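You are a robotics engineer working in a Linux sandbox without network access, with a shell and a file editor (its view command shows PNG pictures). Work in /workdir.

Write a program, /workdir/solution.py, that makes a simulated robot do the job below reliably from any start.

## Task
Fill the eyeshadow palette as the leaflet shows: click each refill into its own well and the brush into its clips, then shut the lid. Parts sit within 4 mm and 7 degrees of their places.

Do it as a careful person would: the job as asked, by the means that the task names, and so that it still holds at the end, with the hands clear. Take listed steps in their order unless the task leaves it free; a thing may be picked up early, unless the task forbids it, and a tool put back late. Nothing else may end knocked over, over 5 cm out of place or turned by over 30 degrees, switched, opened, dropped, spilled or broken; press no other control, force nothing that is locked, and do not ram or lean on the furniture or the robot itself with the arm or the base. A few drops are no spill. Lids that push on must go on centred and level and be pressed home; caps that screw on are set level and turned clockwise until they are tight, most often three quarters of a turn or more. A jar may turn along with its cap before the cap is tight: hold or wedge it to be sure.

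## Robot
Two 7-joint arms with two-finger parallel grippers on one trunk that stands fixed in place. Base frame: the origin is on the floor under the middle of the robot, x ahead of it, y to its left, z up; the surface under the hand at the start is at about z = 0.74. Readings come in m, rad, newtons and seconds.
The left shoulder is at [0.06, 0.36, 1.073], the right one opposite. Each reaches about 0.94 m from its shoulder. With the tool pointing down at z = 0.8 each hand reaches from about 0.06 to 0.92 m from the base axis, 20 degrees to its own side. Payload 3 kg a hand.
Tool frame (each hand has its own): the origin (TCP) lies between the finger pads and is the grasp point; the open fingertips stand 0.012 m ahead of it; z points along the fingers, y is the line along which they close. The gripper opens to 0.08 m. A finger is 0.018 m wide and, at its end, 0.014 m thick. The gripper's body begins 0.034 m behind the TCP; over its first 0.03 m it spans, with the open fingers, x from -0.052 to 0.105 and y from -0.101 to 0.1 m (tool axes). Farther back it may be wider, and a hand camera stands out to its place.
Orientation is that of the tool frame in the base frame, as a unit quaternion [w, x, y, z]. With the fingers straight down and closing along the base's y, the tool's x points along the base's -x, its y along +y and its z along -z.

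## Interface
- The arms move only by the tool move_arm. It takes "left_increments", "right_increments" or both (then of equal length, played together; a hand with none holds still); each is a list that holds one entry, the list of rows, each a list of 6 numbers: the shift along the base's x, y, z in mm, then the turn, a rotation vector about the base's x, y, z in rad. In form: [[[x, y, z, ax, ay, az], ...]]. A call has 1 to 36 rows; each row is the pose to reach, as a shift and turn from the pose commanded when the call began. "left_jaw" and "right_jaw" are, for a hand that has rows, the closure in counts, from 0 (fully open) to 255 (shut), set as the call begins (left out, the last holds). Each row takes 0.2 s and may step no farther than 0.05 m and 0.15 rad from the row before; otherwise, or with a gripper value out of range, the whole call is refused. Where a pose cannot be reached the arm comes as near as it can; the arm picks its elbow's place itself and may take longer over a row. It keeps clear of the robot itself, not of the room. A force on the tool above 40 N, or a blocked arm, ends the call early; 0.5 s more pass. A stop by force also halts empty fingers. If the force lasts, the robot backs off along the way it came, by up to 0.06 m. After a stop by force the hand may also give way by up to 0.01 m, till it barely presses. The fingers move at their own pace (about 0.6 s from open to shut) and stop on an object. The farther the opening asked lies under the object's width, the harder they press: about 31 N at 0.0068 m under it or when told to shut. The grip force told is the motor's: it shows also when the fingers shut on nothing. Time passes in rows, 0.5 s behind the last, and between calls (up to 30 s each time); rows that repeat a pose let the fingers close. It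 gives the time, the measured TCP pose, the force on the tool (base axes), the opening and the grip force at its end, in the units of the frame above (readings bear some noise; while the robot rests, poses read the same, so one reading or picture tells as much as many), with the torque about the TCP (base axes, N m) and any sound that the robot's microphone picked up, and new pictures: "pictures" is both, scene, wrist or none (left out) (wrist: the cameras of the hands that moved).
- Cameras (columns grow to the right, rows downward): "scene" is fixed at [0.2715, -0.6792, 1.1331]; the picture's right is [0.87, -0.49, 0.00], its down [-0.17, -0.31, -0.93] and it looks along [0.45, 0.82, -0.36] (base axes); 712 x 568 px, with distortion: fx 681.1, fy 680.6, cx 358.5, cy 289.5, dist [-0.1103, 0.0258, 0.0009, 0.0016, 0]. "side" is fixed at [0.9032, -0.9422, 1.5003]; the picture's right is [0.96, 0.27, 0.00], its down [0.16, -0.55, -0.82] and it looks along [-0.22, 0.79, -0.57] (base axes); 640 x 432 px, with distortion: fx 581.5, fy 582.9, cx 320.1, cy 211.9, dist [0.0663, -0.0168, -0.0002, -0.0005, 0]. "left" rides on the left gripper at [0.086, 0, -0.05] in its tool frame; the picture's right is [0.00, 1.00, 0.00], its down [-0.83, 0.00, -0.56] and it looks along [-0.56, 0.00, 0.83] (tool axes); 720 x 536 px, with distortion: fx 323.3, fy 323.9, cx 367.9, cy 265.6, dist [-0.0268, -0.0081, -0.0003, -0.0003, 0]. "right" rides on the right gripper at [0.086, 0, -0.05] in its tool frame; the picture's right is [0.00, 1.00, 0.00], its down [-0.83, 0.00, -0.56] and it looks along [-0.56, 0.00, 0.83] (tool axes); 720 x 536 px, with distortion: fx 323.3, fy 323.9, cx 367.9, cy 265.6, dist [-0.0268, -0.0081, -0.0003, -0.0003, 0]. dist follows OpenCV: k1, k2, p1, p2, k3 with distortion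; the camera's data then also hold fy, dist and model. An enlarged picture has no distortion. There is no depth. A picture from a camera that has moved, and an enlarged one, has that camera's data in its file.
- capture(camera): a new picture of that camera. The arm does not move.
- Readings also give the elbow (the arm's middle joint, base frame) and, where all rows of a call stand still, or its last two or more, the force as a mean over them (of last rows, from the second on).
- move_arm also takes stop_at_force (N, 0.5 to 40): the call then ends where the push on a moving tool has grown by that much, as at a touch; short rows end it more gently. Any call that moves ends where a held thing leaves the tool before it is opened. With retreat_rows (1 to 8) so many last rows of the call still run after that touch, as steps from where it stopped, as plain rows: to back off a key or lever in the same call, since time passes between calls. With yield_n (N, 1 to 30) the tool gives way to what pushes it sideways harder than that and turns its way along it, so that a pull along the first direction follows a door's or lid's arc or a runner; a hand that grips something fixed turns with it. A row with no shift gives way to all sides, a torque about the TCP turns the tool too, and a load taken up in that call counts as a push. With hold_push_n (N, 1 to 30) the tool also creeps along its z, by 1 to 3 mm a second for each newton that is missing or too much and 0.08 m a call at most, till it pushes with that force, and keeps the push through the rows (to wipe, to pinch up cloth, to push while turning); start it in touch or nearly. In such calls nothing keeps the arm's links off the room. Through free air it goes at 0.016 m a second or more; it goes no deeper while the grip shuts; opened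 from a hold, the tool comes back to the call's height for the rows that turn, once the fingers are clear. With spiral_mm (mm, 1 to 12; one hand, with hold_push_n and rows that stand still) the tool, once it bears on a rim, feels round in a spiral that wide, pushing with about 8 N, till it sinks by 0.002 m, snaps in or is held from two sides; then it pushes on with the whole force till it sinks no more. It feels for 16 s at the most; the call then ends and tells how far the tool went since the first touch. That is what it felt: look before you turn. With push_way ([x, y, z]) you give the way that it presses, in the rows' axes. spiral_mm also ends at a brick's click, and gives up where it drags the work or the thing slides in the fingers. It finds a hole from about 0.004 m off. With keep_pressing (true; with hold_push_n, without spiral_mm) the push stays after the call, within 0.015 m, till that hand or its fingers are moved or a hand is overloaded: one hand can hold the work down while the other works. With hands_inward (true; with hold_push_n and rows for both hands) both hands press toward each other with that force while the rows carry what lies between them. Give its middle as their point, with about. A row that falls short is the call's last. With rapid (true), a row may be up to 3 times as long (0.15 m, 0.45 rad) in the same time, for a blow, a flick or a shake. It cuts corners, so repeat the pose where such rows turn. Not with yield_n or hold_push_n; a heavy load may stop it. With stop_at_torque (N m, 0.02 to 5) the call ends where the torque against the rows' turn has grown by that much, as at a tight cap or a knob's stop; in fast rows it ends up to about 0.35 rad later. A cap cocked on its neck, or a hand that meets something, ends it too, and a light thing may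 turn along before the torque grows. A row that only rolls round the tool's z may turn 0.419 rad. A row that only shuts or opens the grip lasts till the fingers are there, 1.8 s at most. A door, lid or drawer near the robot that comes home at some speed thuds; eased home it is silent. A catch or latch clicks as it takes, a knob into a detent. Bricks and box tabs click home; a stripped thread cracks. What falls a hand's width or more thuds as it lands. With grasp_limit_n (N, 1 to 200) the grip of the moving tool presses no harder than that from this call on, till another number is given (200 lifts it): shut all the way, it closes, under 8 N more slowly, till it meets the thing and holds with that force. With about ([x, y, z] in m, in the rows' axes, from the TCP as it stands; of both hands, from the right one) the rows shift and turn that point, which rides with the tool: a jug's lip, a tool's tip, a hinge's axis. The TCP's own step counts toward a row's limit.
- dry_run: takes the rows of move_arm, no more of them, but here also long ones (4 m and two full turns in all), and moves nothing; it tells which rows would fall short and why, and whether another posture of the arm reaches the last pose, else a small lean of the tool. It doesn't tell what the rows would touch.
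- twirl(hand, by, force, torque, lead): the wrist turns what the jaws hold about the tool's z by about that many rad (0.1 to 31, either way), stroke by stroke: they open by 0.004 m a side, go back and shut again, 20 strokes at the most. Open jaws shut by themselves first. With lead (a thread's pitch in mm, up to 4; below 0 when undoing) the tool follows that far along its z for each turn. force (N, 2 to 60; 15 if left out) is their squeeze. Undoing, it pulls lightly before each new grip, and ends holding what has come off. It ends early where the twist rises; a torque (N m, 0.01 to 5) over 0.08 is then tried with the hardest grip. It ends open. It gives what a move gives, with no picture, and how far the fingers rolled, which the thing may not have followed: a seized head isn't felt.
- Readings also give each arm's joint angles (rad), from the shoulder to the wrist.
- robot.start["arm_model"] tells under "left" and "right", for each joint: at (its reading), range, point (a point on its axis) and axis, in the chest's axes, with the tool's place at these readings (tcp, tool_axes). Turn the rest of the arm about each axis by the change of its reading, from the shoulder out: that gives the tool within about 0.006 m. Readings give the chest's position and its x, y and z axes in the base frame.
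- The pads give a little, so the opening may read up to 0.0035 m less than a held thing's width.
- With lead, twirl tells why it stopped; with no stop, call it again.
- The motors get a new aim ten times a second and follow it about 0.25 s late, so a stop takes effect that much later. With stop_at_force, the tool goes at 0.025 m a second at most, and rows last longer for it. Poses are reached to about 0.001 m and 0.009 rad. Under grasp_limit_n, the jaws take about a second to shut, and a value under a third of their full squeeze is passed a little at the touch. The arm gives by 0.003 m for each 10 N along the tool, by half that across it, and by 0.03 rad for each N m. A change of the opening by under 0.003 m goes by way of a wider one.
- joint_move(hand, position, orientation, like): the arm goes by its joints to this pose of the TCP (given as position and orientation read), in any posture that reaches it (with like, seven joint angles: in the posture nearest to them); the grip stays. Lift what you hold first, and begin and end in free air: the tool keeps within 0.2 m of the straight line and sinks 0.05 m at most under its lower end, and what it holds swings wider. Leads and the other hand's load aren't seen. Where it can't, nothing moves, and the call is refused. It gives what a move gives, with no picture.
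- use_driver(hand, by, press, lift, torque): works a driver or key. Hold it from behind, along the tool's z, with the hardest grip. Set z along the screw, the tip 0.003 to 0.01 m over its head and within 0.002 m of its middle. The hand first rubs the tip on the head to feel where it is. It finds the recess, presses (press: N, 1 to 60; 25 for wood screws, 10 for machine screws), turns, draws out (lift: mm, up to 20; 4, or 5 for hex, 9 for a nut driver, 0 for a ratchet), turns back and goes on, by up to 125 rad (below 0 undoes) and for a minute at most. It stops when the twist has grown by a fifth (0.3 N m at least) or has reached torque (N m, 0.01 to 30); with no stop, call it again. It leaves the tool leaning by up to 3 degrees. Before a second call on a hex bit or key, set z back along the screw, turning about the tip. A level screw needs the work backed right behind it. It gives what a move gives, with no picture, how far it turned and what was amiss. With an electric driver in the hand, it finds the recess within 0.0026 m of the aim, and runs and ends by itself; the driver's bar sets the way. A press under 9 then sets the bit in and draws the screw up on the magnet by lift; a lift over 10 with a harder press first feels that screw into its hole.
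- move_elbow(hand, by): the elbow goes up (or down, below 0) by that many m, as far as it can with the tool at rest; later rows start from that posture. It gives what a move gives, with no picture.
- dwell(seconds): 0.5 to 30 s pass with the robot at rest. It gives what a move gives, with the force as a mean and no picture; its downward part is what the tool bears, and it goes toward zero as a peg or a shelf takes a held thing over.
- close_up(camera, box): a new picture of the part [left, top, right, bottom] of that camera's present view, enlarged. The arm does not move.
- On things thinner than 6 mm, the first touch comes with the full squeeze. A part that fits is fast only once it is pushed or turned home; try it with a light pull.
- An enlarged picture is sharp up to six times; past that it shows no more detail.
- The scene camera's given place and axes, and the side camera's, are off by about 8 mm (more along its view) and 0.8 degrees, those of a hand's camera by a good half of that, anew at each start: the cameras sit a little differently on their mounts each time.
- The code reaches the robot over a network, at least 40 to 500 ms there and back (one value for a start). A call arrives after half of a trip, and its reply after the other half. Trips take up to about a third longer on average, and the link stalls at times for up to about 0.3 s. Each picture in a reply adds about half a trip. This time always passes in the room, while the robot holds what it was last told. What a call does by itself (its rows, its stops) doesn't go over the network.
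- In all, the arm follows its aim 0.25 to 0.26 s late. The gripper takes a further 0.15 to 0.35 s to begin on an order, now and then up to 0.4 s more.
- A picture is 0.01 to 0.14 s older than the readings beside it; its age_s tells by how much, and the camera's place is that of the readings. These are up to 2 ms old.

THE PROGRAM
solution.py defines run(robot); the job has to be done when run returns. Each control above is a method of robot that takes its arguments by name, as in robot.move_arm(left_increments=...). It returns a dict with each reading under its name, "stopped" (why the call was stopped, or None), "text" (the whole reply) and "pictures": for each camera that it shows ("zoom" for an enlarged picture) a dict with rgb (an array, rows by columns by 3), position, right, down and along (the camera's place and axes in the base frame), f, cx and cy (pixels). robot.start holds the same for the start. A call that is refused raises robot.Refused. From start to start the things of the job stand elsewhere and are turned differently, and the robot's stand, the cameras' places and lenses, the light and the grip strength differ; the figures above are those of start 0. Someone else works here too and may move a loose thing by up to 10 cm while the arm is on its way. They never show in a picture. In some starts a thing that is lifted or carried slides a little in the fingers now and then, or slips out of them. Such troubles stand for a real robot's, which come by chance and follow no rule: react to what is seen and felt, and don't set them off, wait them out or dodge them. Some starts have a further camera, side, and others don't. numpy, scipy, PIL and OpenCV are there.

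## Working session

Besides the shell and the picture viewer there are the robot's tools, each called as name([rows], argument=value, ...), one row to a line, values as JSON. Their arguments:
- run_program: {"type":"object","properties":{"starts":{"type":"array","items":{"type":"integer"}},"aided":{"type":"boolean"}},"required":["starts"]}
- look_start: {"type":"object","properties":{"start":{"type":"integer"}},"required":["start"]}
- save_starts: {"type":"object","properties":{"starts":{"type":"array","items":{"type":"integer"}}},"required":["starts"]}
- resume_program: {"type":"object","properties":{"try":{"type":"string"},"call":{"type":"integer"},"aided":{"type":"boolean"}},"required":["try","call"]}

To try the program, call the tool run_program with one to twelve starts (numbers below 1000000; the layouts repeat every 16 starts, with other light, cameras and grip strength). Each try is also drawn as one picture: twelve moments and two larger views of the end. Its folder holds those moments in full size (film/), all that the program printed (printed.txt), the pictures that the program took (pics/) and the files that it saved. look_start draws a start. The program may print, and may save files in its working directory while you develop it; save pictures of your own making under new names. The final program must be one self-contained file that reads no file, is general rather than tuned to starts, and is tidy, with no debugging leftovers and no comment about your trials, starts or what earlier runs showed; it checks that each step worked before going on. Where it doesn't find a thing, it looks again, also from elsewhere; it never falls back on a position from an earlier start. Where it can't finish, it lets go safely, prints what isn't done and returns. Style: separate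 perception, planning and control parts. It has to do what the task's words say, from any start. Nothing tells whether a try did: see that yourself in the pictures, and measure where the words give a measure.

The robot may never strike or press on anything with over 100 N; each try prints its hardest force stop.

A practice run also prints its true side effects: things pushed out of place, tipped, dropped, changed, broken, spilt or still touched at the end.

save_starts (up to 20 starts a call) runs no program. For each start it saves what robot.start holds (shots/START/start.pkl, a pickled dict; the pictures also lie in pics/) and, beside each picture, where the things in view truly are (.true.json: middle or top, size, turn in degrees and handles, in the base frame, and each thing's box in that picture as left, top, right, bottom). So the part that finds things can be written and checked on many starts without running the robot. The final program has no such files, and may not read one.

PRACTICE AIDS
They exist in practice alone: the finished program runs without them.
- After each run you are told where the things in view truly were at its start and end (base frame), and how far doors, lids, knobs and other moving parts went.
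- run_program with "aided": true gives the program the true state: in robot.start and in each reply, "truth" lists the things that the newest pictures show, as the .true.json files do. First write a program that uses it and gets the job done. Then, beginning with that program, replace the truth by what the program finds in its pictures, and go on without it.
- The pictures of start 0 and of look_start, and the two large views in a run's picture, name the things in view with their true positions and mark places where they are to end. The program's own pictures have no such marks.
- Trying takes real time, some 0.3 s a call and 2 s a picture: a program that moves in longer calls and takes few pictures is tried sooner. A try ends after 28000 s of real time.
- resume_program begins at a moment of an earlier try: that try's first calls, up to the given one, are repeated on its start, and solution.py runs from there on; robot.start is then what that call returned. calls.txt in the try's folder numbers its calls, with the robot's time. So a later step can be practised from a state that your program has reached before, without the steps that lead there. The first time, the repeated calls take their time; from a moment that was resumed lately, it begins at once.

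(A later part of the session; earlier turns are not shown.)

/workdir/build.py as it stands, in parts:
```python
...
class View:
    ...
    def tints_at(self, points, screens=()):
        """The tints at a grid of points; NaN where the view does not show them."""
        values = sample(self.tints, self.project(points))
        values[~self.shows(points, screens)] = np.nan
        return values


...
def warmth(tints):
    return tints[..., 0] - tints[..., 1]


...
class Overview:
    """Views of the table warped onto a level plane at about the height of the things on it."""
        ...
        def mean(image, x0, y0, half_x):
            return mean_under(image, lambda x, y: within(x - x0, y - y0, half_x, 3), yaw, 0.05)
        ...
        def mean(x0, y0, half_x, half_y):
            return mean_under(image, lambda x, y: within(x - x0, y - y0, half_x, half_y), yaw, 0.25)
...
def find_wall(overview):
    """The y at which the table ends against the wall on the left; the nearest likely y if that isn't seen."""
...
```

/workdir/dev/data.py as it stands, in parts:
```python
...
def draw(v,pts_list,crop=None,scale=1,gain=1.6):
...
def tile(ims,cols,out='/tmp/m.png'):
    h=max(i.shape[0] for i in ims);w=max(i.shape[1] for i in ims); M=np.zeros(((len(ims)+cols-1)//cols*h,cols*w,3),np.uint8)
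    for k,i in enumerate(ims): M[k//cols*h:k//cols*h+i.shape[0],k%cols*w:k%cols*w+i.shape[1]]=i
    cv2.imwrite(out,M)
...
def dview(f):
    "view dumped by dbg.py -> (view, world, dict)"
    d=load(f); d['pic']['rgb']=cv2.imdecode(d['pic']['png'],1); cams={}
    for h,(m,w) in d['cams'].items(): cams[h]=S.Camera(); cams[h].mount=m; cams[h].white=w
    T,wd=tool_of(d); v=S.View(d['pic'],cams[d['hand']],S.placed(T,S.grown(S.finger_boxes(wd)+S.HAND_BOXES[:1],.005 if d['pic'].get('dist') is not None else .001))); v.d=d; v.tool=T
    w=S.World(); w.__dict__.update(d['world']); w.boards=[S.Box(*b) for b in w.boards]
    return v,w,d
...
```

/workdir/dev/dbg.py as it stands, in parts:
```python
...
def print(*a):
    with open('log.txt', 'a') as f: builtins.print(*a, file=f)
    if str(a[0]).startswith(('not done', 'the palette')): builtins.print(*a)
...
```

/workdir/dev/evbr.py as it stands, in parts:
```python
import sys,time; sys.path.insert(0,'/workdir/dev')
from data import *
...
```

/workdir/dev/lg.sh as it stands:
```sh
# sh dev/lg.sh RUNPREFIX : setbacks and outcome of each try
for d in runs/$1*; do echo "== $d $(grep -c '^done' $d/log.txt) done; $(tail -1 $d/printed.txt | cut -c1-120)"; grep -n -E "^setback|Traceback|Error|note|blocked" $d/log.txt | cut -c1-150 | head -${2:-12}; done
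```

```bash
cd /workdir; sh dev/lg.sh 019 16 | cut -c1-140; grep -h -E "twist|met |hook" runs/019*/log.txt | cut -c1-150 | head -20; sed -n 1,14p runs/019_start35/log.txt | cut -c1-170; sed -n '/done: putting in the cream/,$p' runs/019_start39/log.txt | cut -c1-170 | head -40
```

```text
== runs/019_start32 9 done; the palette is filled and shut
72:setback: the brown is no longer where it was
== runs/019_start35 1 done; not done: putting in the purple, putting in the pink, putting in the cream, putting in the teal, putting in the 
10:setback: no hand can get at the purple
11:setback: no hand can get at the purple
12:setback: no hand can get at the purple
13:setback: no hand can get at the purple
14:setback: no hand can get at the purple
15:setback: no hand can get at the purple
16:setback: no hand can get at the purple
17:setback: no hand can get at the purple
18:setback: no hand can get at the purple
19:setback: no hand can get at the purple
20:setback: no hand can get at the purple
21:setback: no hand can get at the purple
== runs/019_start39 4 done; not done: putting in the teal, putting in the brown, putting in the orange, putting in the brush, shutting the l
15:setback: the left arm was stopped: stopped in row 19 (left hand): the held thing left the tool; the commanded pose is now the measured on
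20:setback: the left arm was stopped: stopped in row 16 (left hand): the held thing left the tool; the commanded pose is now the measured on
72:setback: the right arm was stopped: stopped in row 20 (right hand): the held thing left the tool; the commanded pose is now the measured 
76:setback: the teal is no longer where it was
88:setback: the teal is no longer where it was
96:setback: no free path for the right hand
101:setback: the teal is no longer where it was
108:setback: no free path for the right hand
118:setback: the teal is no longer where it was
124:setback: no free path for the right hand
129:setback: the teal is no longer where it was
131:setback: the teal was not found
== runs/019_start41 9 done; the palette is filled and shut
12:setback: the left arm was stopped: stopped in row 10 (left hand): the held thing left the tool; the commanded pose is now the measured on
== runs/019_start42 9 done; the palette is filled and shut
51:setback: the brown is no longer where it was
== runs/019_start43 9 done; the palette is filled and shut
22:setback: the left arm was stopped: stopped in row 10 (left hand): the held thing left the tool; the commanded pose is now the measured on
== runs/019_start44 9 done; the palette is filled and shut
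27:setback: the purple did not snap in
== runs/019_start47 9 done; the palette is filled and shut
   twist 65 left [-0.1   0.92  0.78  1.78 -0.67  0.82 -1.53] [ 0.57 -0.02  0.79] [0.35 0.33 1.22]
   twist 67 left [-0.08  0.94  0.76  1.77 -0.69  0.8  -1.52] [ 0.57 -0.02  0.78] [0.35 0.33 1.21]
   twist 68 left [-0.07  0.96  0.75  1.77 -0.69  0.79 -1.52] [ 0.57 -0.02  0.77] [0.36 0.32 1.2 ]
   twist 70 left [-0.07  0.96  0.75  1.76 -0.69  0.79 -1.51] [ 0.57 -0.02  0.77] [0.36 0.33 1.2 ]
   twist 72 left [-0.07  0.95  0.75  1.77 -0.7   0.78 -1.51] [ 0.57 -0.02  0.77] [0.36 0.32 1.21]
   twist 74 left [-0.07  0.95  0.75  1.77 -0.7   0.78 -1.51] [ 0.57 -0.02  0.77] [0.35 0.33 1.21]
   twist 75 left [-0.11  0.89  0.79  1.79 -0.66  0.82 -1.53] [ 0.57 -0.02  0.8 ] [0.35 0.33 1.23]
   twist 77 left [-0.69 -0.14  1.06  2.56  0.28  0.72 -1.1 ] [0.47 0.2  0.93] [0.1  0.3  1.39]
   twist 167 right [-0.15 -0.03  0.74  2.14  0.03  1.07 -3.2 ] [ 0.49 -0.07  1.05] [ 0.12 -0.32  1.39]
   twist 168 right [-0.35 -0.57  0.62  2.58  0.36  1.1  -1.87] [ 0.43 -0.24  1.05] [-0.03 -0.27  1.37]
   twist 169 right [-0.86 -0.93  0.61  2.78  0.51  1.24 -0.64] [ 0.36 -0.42  1.05] [-0.04 -0.17  1.32]
   twist 173 right [-0.01  0.9   0.68  1.71 -0.73  0.81 -2.64] [0.61 0.01 0.79] [ 0.35 -0.31  1.22]
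   twist 174 right [ 0.01  0.92  0.66  1.7  -0.76  0.79 -2.64] [0.61 0.01 0.78] [ 0.35 -0.31  1.21]
   twist 175 right [ 0.01  0.93  0.65  1.7  -0.76  0.79 -2.64] [0.61 0.01 0.78] [ 0.35 -0.31  1.21]
   twist 176 right [-0.02  0.86  0.69  1.72 -0.72  0.83 -2.65] [0.61 0.01 0.81] [ 0.34 -0.31  1.23]
   twist 177 right [-0.63 -0.19  1.18  2.2   0.21  1.02 -3.23] [ 0.49 -0.07  1.05] [ 0.08 -0.28  1.39]
   twist 178 right [-0.72 -0.81  0.92  2.57  0.67  1.22 -2.08] [ 0.43 -0.24  1.05] [-0.04 -0.18  1.33]
   twist 179 right [-1.17 -1.16  0.84  2.75  0.76  1.44 -0.88] [ 0.36 -0.42  1.05] [ 0.01 -0.09  1.25]
   untwisted right [ 0.14 -0.81 -0.32  2.8  -0.26  1.14  0.02]
   twist 44 right [-0.45  0.49  0.67  2.2  -0.38  0.63 -1.8 ] [ 0.58 -0.22  0.84] [ 0.27 -0.4   1.32]
 calib [603.3 155.7 753.2] tilt 0.0 yaw -1 0.57 [array([ 2.2, -0.9, -8.8]), array([0.1, 1.1, 0.6])]
 examine 42 pink 1 [ 826.8 -160.2  744.8] tilt 0.2 yaw -11 [0.826, -0.161, 0.747]
 examine 44 teal 1 [665.1 -56.4 753.5] tilt 0.2 yaw -178 [0.664, -0.057, 0.756]
 examine 48 brush 3 [730.6  73.4 744.5] tilt 0.5 yaw -2 [0.73, 0.074, 0.745]
 examine 52 cream 3 [568.7 272.3 745.5] tilt 0.1 yaw -21 [0.568, 0.272, 0.747]
 examine 55 orange 1 [658.4 280.5 744.1] tilt 2.1 yaw 153 [0.657, 0.28, 0.747]
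 examine 59 brown 1 [913.5 400.5 745.8] tilt 0.2 yaw -3 [0.913, 0.4, 0.747]
 examine 61 purple 1 [656.6 538.3 746.4] tilt 0.1 yaw -17 [0.657, 0.537, 0.747]
done: finding the things
setback: no hand can get at the purple
setback: no hand can get at the purple
setback: no hand can get at the purple
setback: no hand can get at the purple
setback: no hand can get at the purple
done: putting in the cream
 pick 183 teal right grip[ 0.  0. 10.] p-0.0 [ 0.74 -0.04  0.76  0.01 -0.01  0.33] 0.21
  held w 0.0309 [736.8 -34.2 745.5] tilt 0.3 yaw 19
   call 190 move_arm stopped in row 20 (right hand): the held thing left the tool; the commanded pose is now the measured []
setback: the right arm was stopped: stopped in row 20 (right hand): the held thing left the tool; the commanded pose is now the measured one
 examine 194 teal 1 None [0.675, -0.005, 0.747]
 examine 207 teal 2 [675.1  -5.9 747.2] tilt 179.4 yaw 91 [0.675, -0.005, 0.747]
 pick 207 teal right grip[ 1.1  0.  16.5] p46.0 [ 0.68 -0.02  0.76  0.81  0.02 -1.56] 0.71
setback: the teal is no longer where it was
 examine 224 teal 2 [675.8  -5.8 747.1] tilt 179.5 yaw 91 [0.675, -0.005, 0.747]
 pick 224 teal left grip[-0.4  0.  17.9] p46.0 [ 0.66 -0.01  0.76  0.02 -0.8  -3.13] 0.91
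  held w 0.0312 [674.7  -5.5 746.1] tilt 179.3 yaw 91
 lay 231 4
   twist 232 left [-0.12  1.23  0.82  1.23 -0.22  1.   -1.67] [ 0.7  -0.01  0.8 ] [0.38 0.34 1.13]
   twist 233 left [-0.1   1.25  0.81  1.22 -0.23  0.98 -1.67] [ 0.7  -0.02  0.79] [0.38 0.33 1.12]
   twist 234 left [-0.09  1.28  0.8   1.2  -0.23  0.96 -1.68] [ 0.7  -0.02  0.77] [0.38 0.33 1.11]
   twist 235 left [-0.09  1.28  0.8   1.2  -0.23  0.96 -1.68] [ 0.7  -0.02  0.77] [0.38 0.33 1.11]
   twist 236 left [-0.11  1.23  0.82  1.23 -0.22  1.   -1.67] [ 0.7  -0.01  0.8 ] [0.38 0.34 1.13]
 examine 240 teal 1 [691.9 -27.6 755.3] tilt 90.7 yaw -143 [0.692, -0.027, 0.756]
 pick 240 teal left grip[-5.3  0.  18.2] p-38.0 [ 0.69 -0.04  0.77  0.79 -0.46 -2.09] 1.15
setback: the teal is no longer where it was
 examine 260 teal 2 [692.  -27.8 755.6] tilt 89.9 yaw 150 [0.692, -0.027, 0.756]
 stroke 264 left 0.26 [ 0.55  0.13  0.84  1.18  0.32 -1.3 ] [ 0.54  0.18  0.83  0.51  0.14 -1.3 ]
   twist 265 left [-0.12  0.56  0.61  2.06 -0.77  1.16 -0.31] [0.54 0.19 0.83] [0.29 0.34 1.3 ]
  swept 265 [  535.1    185.9    827.2    507.08   136.68 -1306.47] [1.0, 0.7, 0.1] 0.016 0.1
   twist 266 left [-0.12  0.56  0.61  2.06 -0.77  1.16 -0.31] [0.54 0.19 0.83] [0.29 0.34 1.3 ]
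  swept 267 [  550.5    127.2    843.    1172.3    327.93 -1295.78] [0.9, -0.1, -2.8] 0.0024 12.4
 pick 269 teal right grip[-5.3  0.  18.2] p-38.0 [ 0.69 -0.04  0.77  0.78 -0.46  4.19] 1.24
setback: no free path for the right hand
 stroke 274 left 0.3 [ 0.68  0.16  0.85  0.84  0.23 -1.3 ] [ 0.67  0.22  0.83  0.17  0.05 -1.3 ]
  swept 275 [  667.9    221.9    832.     173.06    41.63 -1305.88] [0.2, -0.6, 0.3] 0.0162 0.0
  swept 276 [  683.6    163.3    846.1    833.53   229.89 -1306.83] [0.2, 0.5, -0.2] 0.0162 0.0
 pick 278 teal left grip[-5.3  0.  18.2] p-38.0 [ 0.69 -0.04  0.77  0.78 -0.46 -2.1 ] 1.71
setback: the teal is no longer where it was
   twist 296 left [ 0.07  1.01  0.62  1.29 -0.49  1.   -1.32] [ 0.71 -0.01  0.84] [0.36 0.29 1.18]
 examine 297 teal 2 [691.7 -28.5 754.7] tilt 90.7 yaw 32 [0.692, -0.027, 0.756]
 stroke 301 right 0.51 [ 0.55  0.12  0.84  1.17  0.34 -1.29] [ 0.54  0.18  0.83  0.5   0.14 -1.29]
  swept 302 [  535.7    182.6    828.1    507.35   139.49 -1290.31] [0.4, 0.2, 0.6] 0.0162 0.0
  swept 304 [  551.3    124.8    842.9   1178.25   333.39 -1293.36] [0.5, 1.5, -0.3] 0.0021 10.4
 pick 306 teal right grip[-5.3  0.  18.2] p-38.0 [ 0.69 -0.04  0.77  0.79 -0.46  4.19] 1.85
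```

```bash
cd /workdir; ls runs/019_start39/v2[0-4]*.pkl | sed 's/.*v//;s/.pkl//' | tr '\n' ' '; ls runs/019_start35/v0*.pkl | sed 's/.*v//;s/.pkl//' | tr '\n' ' '; cat > /tmp/a.py <<'E'
import sys; sys.path.insert(0,'/workdir/dev')
from data import *
ims=[]
for r,n in [a.split(':') for a in sys.argv[1:]]:
    v,w,d=dview(f'/workdir/runs/{r}/v{int(n):03d}.pkl'); im=draw(v,[],None,.55,1.4); cv2.putText(im,f'{r} {n}',(3,16),0,.55,(0,255,255),1); ims.append(im)
tile(ims,4)
E
```

```text
201 203 205 207 210 212 214 218 220 222 224 227 240 242 245 247 003 005 008 010 013 015 017 019 021 024 026 030 032 034 036 038 040 042 044 046 048 052 055 059 061 
```

```bash
cd /workdir; python3 /tmp/a.py 019_start35:3 019_start35:5 019_start35:61 019_start39:207 019_start39:210 019_start39:227 019_start39:240 019_start39:242
```

```text
(no output)
```

View /tmp/m.png

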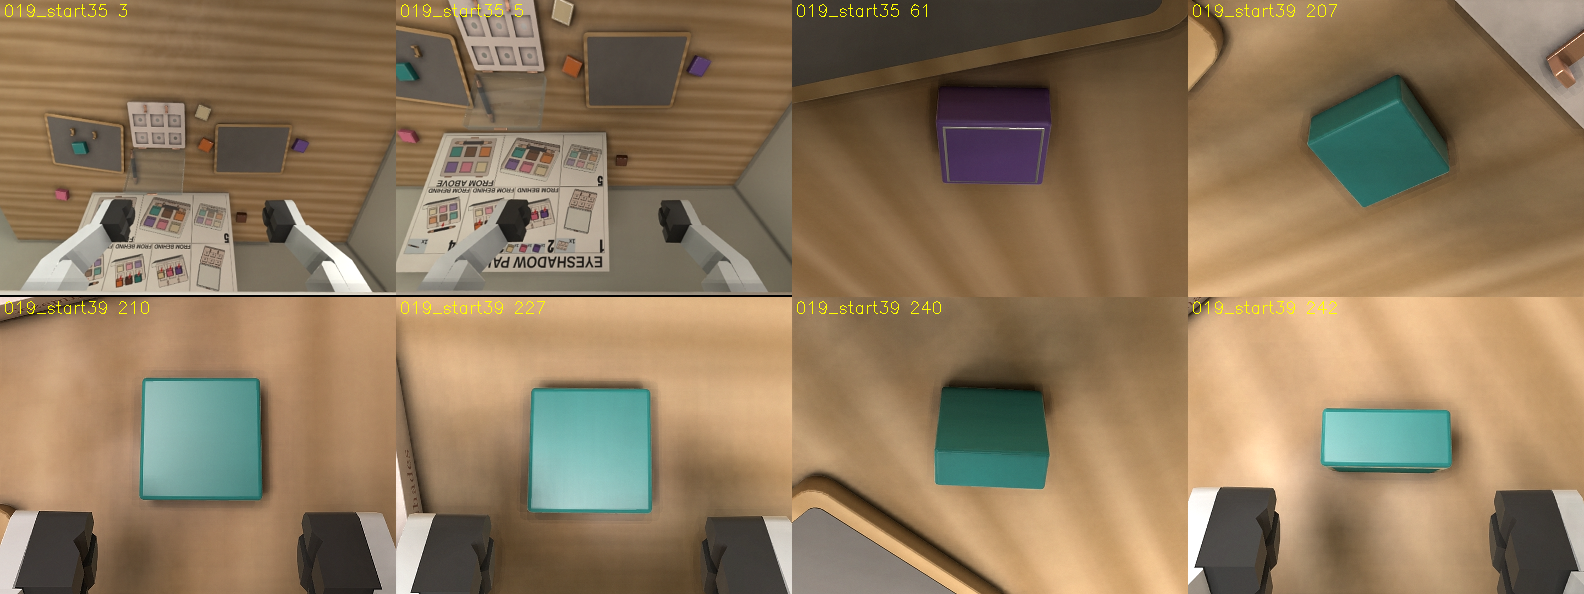

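```bash
cd /workdir; grep -B3 -A2 "brown is no" runs/019_start32/log.txt runs/019_start42/log.txt -h | cut -c1-150; sed -n 10,36p runs/019_start44/log.txt | grep -v twist | cut -c1-150; grep -h calib runs/017*/log.txt runs/019*/log.txt | cut -c1-60;  cat > /tmp/w.py <<'E'
import sys; sys.path.insert(0,'/workdir/dev')
from data import *
ims=[]
for run in sorted(glob.glob('runs/019_*'))+sorted(glob.glob('runs/017_*')):
    fs=sorted(glob.glob(run+'/v*.pkl')); cams=dview(fs[25])[0].d['cams']
    vs=[]
    for f in fs[:4]:
        v,w,d=dview(f); v.camera.mount,v.camera.white=cams[d['hand']]; vs.append(v)
    x,y=np.meshgrid(np.arange(.45,.6,.004),np.arange(.55,.95,.002)); pts=np.dstack([x,y,np.full_like(x,.74)])
    pr=np.ma.masked_invalid([S.warmth(v.tints_at(pts)) for v in vs]).mean((0,2)).filled(np.nan)
    print(run[5:],S.find_wall(S.Overview(vs,.74)).__round__(2),' '.join('..' if np.isnan(a) else f'{a*100:2.0f}' for a in pr[::10]))
E
python3 /tmp/w.py
```

```text
   twist 178 right [-0.72 -0.81  0.92  2.57  0.67  1.22 -2.08] [ 0.43 -0.24  1.05] [-0.04 -0.18  1.33]
   twist 179 right [-1.17 -1.16  0.84  2.75  0.76  1.44 -0.88] [ 0.36 -0.42  1.05] [ 0.01 -0.09  1.25]
   untwisted right [ 0.14 -0.81 -0.32  2.8  -0.26  1.14  0.02]
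setback: the brown is no longer where it was
 examine 198 brown 2 [731.4 216.8 750.5] tilt 14.9 yaw -174 [0.731, 0.217, 0.752]
 pick 198 brown left grip[ 0.   0.  14.8] p-0.0 [ 0.73  0.21  0.76  0.13  0.23 -1.48] 0.52
--
  press True 0.7755 [0.5, 0.4, 0.5]
done: putting in the teal
 pick 146 brown left grip[ 0.   0.  14.8] p-0.0 [ 0.71  0.33  0.77 -0.27  0.07 -2.31] 0.53
setback: the brown is no longer where it was
 examine 165 brown 2 [696.2 413.2 746.3] tilt 0.1 yaw 152 [0.696, 0.412, 0.747]
 pick 165 brown left grip[ 0.   0.  14.8] p-0.0 [ 0.7   0.41  0.76 -0.   -0.   -0.48] 0.39
 shove 58 purple [778.5 488.3 751.7] tilt 17.1 yaw 9 1.9233251795039115 left [ 0.79  0.48  0.78  0.35 -0.52 -2.36] [-0.   -0.04  0.  ] True
  press True 0.7759 [0.7, -0.4, 0.4]
  dragged [ -0.39 -40.     0.     0.     0.     0.  ] [  785.4    439.4    761.5    351.55  -525.51 -2350.88] [0.5, 0.4, 0.8] t: 148.2 left_position: 
  shoved to 67 [778.1 448.  751.7] tilt 17.1 yaw 9
 examine 70 purple 1 [785.8 483.3 746.4] tilt 0.1 yaw -5 [0.784, 0.483, 0.747]
 pick 70 purple left grip[ 0.5  0.  15.8] p-8.0 [ 0.79  0.48  0.76  0.14 -0.01  1.49] 0.89
  held w 0.0307 [784.7 483.1 746.7] tilt 0.1 yaw -5
  aim 83 grip[ 0.4  0.3 16. ] p-8.7 miss [-1.14 -0.61 19.58] [ 0.1  0.6 -0.3] drop 5.3
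  aim 86 grip[-0.1  0.2 15.8] p-8.0 miss [ 0.31  0.95 -0.33] [-0.1 -0.6  0.1] drop 5.3
  aim 88 grip[-0.1  0.5 15.5] p-8.2 miss [ 0.12 -0.69  0.68] [ 0.2 -0.1  0.2] drop 5.3
  aim 90 grip[ 0.   0.4 15.9] p-8.1 miss [-0.68  0.22 -0.24] [-0.1  0.1 -0.3] drop 5.3
  aim 92 grip[-0.1  0.4 15.8] p-8.0 miss [ 1.24 -0.16 -0.21] [-0.3  0.1  0.3] drop 5.3
  aim 94 grip[ 0.6  0.7 15.8] p9.4 miss [ 0.26  1.53 -0.31] [ 1.2 -0.4  0.4] drop 5.3
  aim 96 grip[ 0.1  0.3 15.7] p8.5 miss [-0.69 -1.55  0.74] [-0.8  0.3 -0.4] drop 5.3
  before press [ 1.8  -0.17  2.98] 8.0
  press True 0.7802 [-0.6, 0.9, 1.1]
  press True 0.78 [0.1, -0.2, 1.9]
setback: the purple did not snap in
 examine 106 purple 1 [599.6 149.5 757.9] tilt 7.8 yaw -70 [0.599, 0.151, 0.759]
  before press [ 2.12 -0.28  2.18] 8.0
  press True 0.78 [-0.8, 0.2, 1.8]
   call 110 move_arm stopped in row 18 (left hand): F; the commanded  ['heard: snap']
  press True 0.7753 [-0.5, -0.1, 0.5]
done: putting in the purple
 pick 111 pink left grip[ 0.   0.  14.8] p-0.0 [ 0.65 -0.09  0.77  0.   -0.   -0.85] 0.53
  held w 0.0309 [647.4 -88.4 755.4] tilt 0.1 yaw 41
  aim 123 grip[ 2.2  0.7 14.2] p-0.3 miss [-1.19  1.75 20.91] [0.2 0.5 0. ] drop 5.8
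 calib [564.8 132.5 753.6] tilt 0.0 yaw 48 0.73 [array([-3.4
 calib [603.8 155.2 753.2] tilt 0.0 yaw -1 0.57 [array([-0.8
 calib [678.9  31.5 753.4] tilt 0.0 yaw -108 0.64 [array([1.
 calib [681.6 -38.  753.2] tilt 0.0 yaw -96 0.58 [array([ 0.
 calib [568.9  96.1 753.4] tilt 0.0 yaw -116 0.68 [array([-0
 calib [705.5  84.7 753.3] tilt 0.0 yaw 108 0.68 [array([ 4.
 calib [621.2 -36.7 753. ] tilt 0.0 yaw -144 0.58 [array([ 4
 calib [603.3 155.7 753.2] tilt 0.0 yaw -1 0.57 [array([ 2.2
 calib [630.4  95.2 753.3] tilt 0.0 yaw 105 0.69 [array([-2.
 calib [708.1  14.8 753.5] tilt 0.0 yaw -1 0.63 [array([-1.9
 calib [630.1  -7.9 753.2] tilt 0.0 yaw 2 0.59 [array([0.7, 
 calib [546.9  43.1 753.4] tilt 0.0 yaw -102 0.68 [array([1.
 calib [627.7 198.7 752.8] tilt 0.0 yaw -69 0.57 [array([ 1.
 calib [705.5  84.9 753.1] tilt 0.0 yaw 108 0.69 [array([-1.
019_start32 0.58 43 43 11  7  6  5  5  4  4  4  3 .. .. .. .. .. .. .. .. ..Traceback (most recent call last):
  File "/tmp/w.py", line 5, in <module>
    fs=sorted(glob.glob(run+'/v*.pkl')); cams=dview(fs[25])[0].d['cams']
                                                    ~~^^^^
IndexError: list index out of range
```

```bash
cd /workdir; wc -l src/*; cat src/0_geometry.py; cat dev/ed.py
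```

```text
  199 src/0_geometry.py
  637 src/1_perception.py
  595 src/2_planning.py
  139 src/3_control.py
  468 src/4_job.py
 2038 total
"""Fill an eyeshadow palette as its leaflet shows: six refills, the brush, then the lid.

The parts of this file: geometry and the shapes of things, perception (pictures to poses),
planning (poses to paths), control (paths to calls of the robot) and the job itself.
"""
import copy
import itertools
from collections import namedtuple
from functools import partial

import cv2
import numpy as np
from scipy.spatial.transform import Rotation

# ======================================================================================
# Geometry.  A pose is a 4 x 4 matrix in the base frame; lengths are in m, angles in rad.
# ======================================================================================

MM = 0.001
DEG = np.pi / 180
UP = np.array([0.0, 0.0, 1.0])


def frame(position=(0, 0, 0), axes=np.eye(3)):
    pose = np.eye(4)
    pose[:3, :3], pose[:3, 3] = axes, position
    return pose


def shift(x=0.0, y=0.0, z=0.0):
    return frame((x, y, z))


def turn(x=0.0, y=0.0, z=0.0):
    return frame(axes=Rotation.from_rotvec((x, y, z)).as_matrix())


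def twist(six):
    """The pose made of a shift and a rotation vector."""
    return frame(six[:3], Rotation.from_rotvec(six[3:]).as_matrix())


def level(x, y, z, yaw):
    return shift(x, y, z) @ turn(z=yaw)


def inverse(pose):
    return frame(-pose[:3, :3].T @ pose[:3, 3], pose[:3, :3].T)


def apply(pose, points):
    return np.asarray(points, float) @ pose[:3, :3].T + pose[:3, 3]


def origin(pose):
    return pose[:3, 3].copy()


def yaw_of(pose):
    return np.arctan2(pose[1, 0], pose[0, 0])


def rotation_vector(axes):
    return Rotation.from_matrix(axes).as_rotvec()


def length(vectors):
    return np.linalg.norm(vectors, axis=-1)


def unit(vectors):
    return vectors / np.maximum(length(vectors), 1e-12)[..., None]


def wrapped(angle, period=2 * np.pi):
    return (angle + period / 2) % period - period / 2


def angle_between(a, b):
    return np.arccos(np.clip(unit(a) @ unit(b), -1, 1))


Box = namedtuple("Box", "pose half")
CORNERS = np.array(list(itertools.product((-1, 1), repeat=3)), float)


def box(x, y, z, pose=np.eye(4)):
    """The box that spans these ranges (in mm) along the axes of the pose."""
    spans = np.array([x, y, z]) * MM
    return Box(pose @ frame(spans.mean(1)), np.abs(spans[:, 1] - spans[:, 0]) / 2)


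def placed(pose, boxes):
    return [Box(pose @ b.pose, b.half) for b in boxes]


def grown(boxes, by):
    return [Box(b.pose, b.half + by) for b in boxes]


def blocked(eye, points, boxes):
    """Which of the points the boxes hide from the eye."""
    hidden = np.zeros(points.shape[:-1], bool)
    for b in boxes:
        start = apply(inverse(b.pose), eye)
        rays = (points - eye) @ b.pose[:3, :3] + 1e-12
        low, high = (-b.half - start) / rays, (b.half - start) / rays
        enters, leaves = np.minimum(low, high).max(-1), np.maximum(low, high).min(-1)
        hidden |= (enters < leaves) & (enters < 1) & (leaves > 0)
    return hidden


def separation(poses_a, half_a, poses_b, half_b):
    """The gap between pairs of boxes, by separating axes; below zero where they overlap."""
    a, b = poses_a[:, :3, :3].transpose(0, 2, 1), poses_b[:, :3, :3].transpose(0, 2, 1)
    crossed = np.cross(a[:, :, None], b[:, None]).reshape(-1, 9, 3)
    axes = np.concatenate([a, b, unit(crossed + 1e-7)], 1)
    apart = np.abs(axes @ (poses_b[:, :3, 3] - poses_a[:, :3, 3])[..., None])
    extent = (np.abs(axes @ poses_a[:, :3, :3]) @ half_a[..., None]
              + np.abs(axes @ poses_b[:, :3, :3]) @ half_b[..., None])
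    return (apart - extent).max((1, 2))


# ======================================================================================
# Shapes.  The case's frame lies in the middle of its top, with x toward the hinge.
# ======================================================================================

TABLE_HEIGHT, NEAREST_WALL = 0.74, 0.57
CASE_HALF = np.array([60.0, 70.0]) * MM
CASE_HEIGHT = 14 * MM
WELL_HALF = 16.48 * MM
WELL_DEPTH = 5 * MM
WELLS = {"purple": (33, -44), "pink": (33, 0), "cream": (33, 44),      # in the leaflet's order
         "teal": (-15, -44), "brown": (-15, 0), "orange": (-15, 44)}
BRUSH, CASE, LID = "brush", "case", "lid"
PARTS = (*WELLS, BRUSH)
CLIP_LINE, CLIP_SPREAD, CLIP_TOP, CLIP_SEAT = -45 * MM, 26 * MM, 9 * MM, 7 * MM
HINGE = 61 * MM
LID_OPEN, LID_LENGTH, LID_THICKNESS = 125 * DEG, 121.5 * MM, 17.4 * MM
REFILL_HALF = np.array([16.0, 16.0, 7.0]) * MM
RING_HALF, REFILL_ROUNDING = 13.75 * MM, 1.25 * MM
BRUSH_RADIUS, HANDLE_HALF, BRUSH_HALF = 5.2 * MM, 31.8 * MM, 58 * MM
BOARD_HALF, BOARD_HEIGHT = np.array([100.0, 75.0]) * MM, 9 * MM
LEAFLET_HALF_WIDTH, LEAFLET_SLOPE, LEAFLET_LEAN = 210 * MM, 297 * MM, 27 * DEG
FINGERTIP = 12 * MM


def seat_of(name):
    """Where a part ends, in the case's frame."""
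    if name == BRUSH:
        return level(CLIP_LINE, 0, CLIP_SEAT, np.pi / 2)
    return shift(*np.array(WELLS[name]) * MM, REFILL_HALF[2] - WELL_DEPTH)


def part_box(name):
    half = np.array([BRUSH_HALF, BRUSH_RADIUS, BRUSH_RADIUS]) if name == BRUSH else REFILL_HALF
    return Box(np.eye(4), half)


def case_boxes(case):
    clips = [box((-54, -36), (side * 23, side * 29), (0, 9), case) for side in (-1, 1)]
    return [box((-60, 60), (-70, 70), (-14, 0), case)] + clips


def lid_frame(case, angle):
    """On the hinge; the lid reaches along -x, and z points out of its outer face."""
    return case @ shift(HINGE) @ turn(y=angle)


def lid_box(lid):
    return box((-LID_LENGTH / MM, 2), (-70, 70), (0, LID_THICKNESS / MM), lid)


def leaflet_face(leaflet):
    """From the middle of the leaflet's foot: z runs up its face, x into it."""
    return leaflet @ turn(y=LEAFLET_LEAN)


def leaflet_boxes(leaflet):
    return [box((0, 5), (-210, 210), (0, 297), leaflet_face(leaflet)),
            box((0, 195), (-210, 210), (0, 4), leaflet),
            box((100, 195), (-210, 210), (0, 190), leaflet)]


def finger_boxes(opening):
    """The two fingertips and then the two shanks, in the tool's frame."""
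    inner = opening / MM / 2
    tips = [box((-9, 9), (s * inner, s * (inner + 14.5)), (-7, 12)) for s in (-1, 1)]
    shanks = [box((-10.5, 10.5), (s * (inner + 5), s * (inner + 26)), (-34, -7)) for s in (-1, 1)]
    return tips + shanks


HAND_BOXES = [box((-20, 20), (-102, 102), (-60, -34)),                      # body
              box((-29, 29), (-104, 104), (-108, -60)),
              box((-53, -25), (-22, 22), (-84, -46)),                       # block
              box((-17, 17), (-15, 15), (-34, 4), shift(86 * MM, 0, -50 * MM) @ turn(y=-34 * DEG)),
              box((25, 85), (-7, 7), (-100, -66)),                          # camera and its strut
              box((-45, 45), (-90, 100), (-155, -108)),                     # last link
              box((-45, 45), (-45, 45), (-260, -155))]
def sub(p,a,b,n=1):
    p={'g':'src/0_geometry.py','v':'src/1_perception.py','p':'src/2_planning.py','c':'src/3_control.py','j':'src/4_job.py','d':'dev/dbg.py'}.get(p,p)
    s=open(p).read(); assert s.count(a)>=1,(p,a); open(p,'w').write(s.replace(a,b) if n==0 else s.replace(a,b,n))
def between(p,a,b,new):
    p={'g':'src/0_geometry.py','v':'src/1_perception.py','p':'src/2_planning.py','c':'src/3_control.py','j':'src/4_job.py','d':'dev/dbg.py'}.get(p,p)
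    s=open(p).read(); i=s.index(a); k=s.index(b,i+1) if b else len(s); open(p,'w').write(s[:i]+new+s[k:])
```

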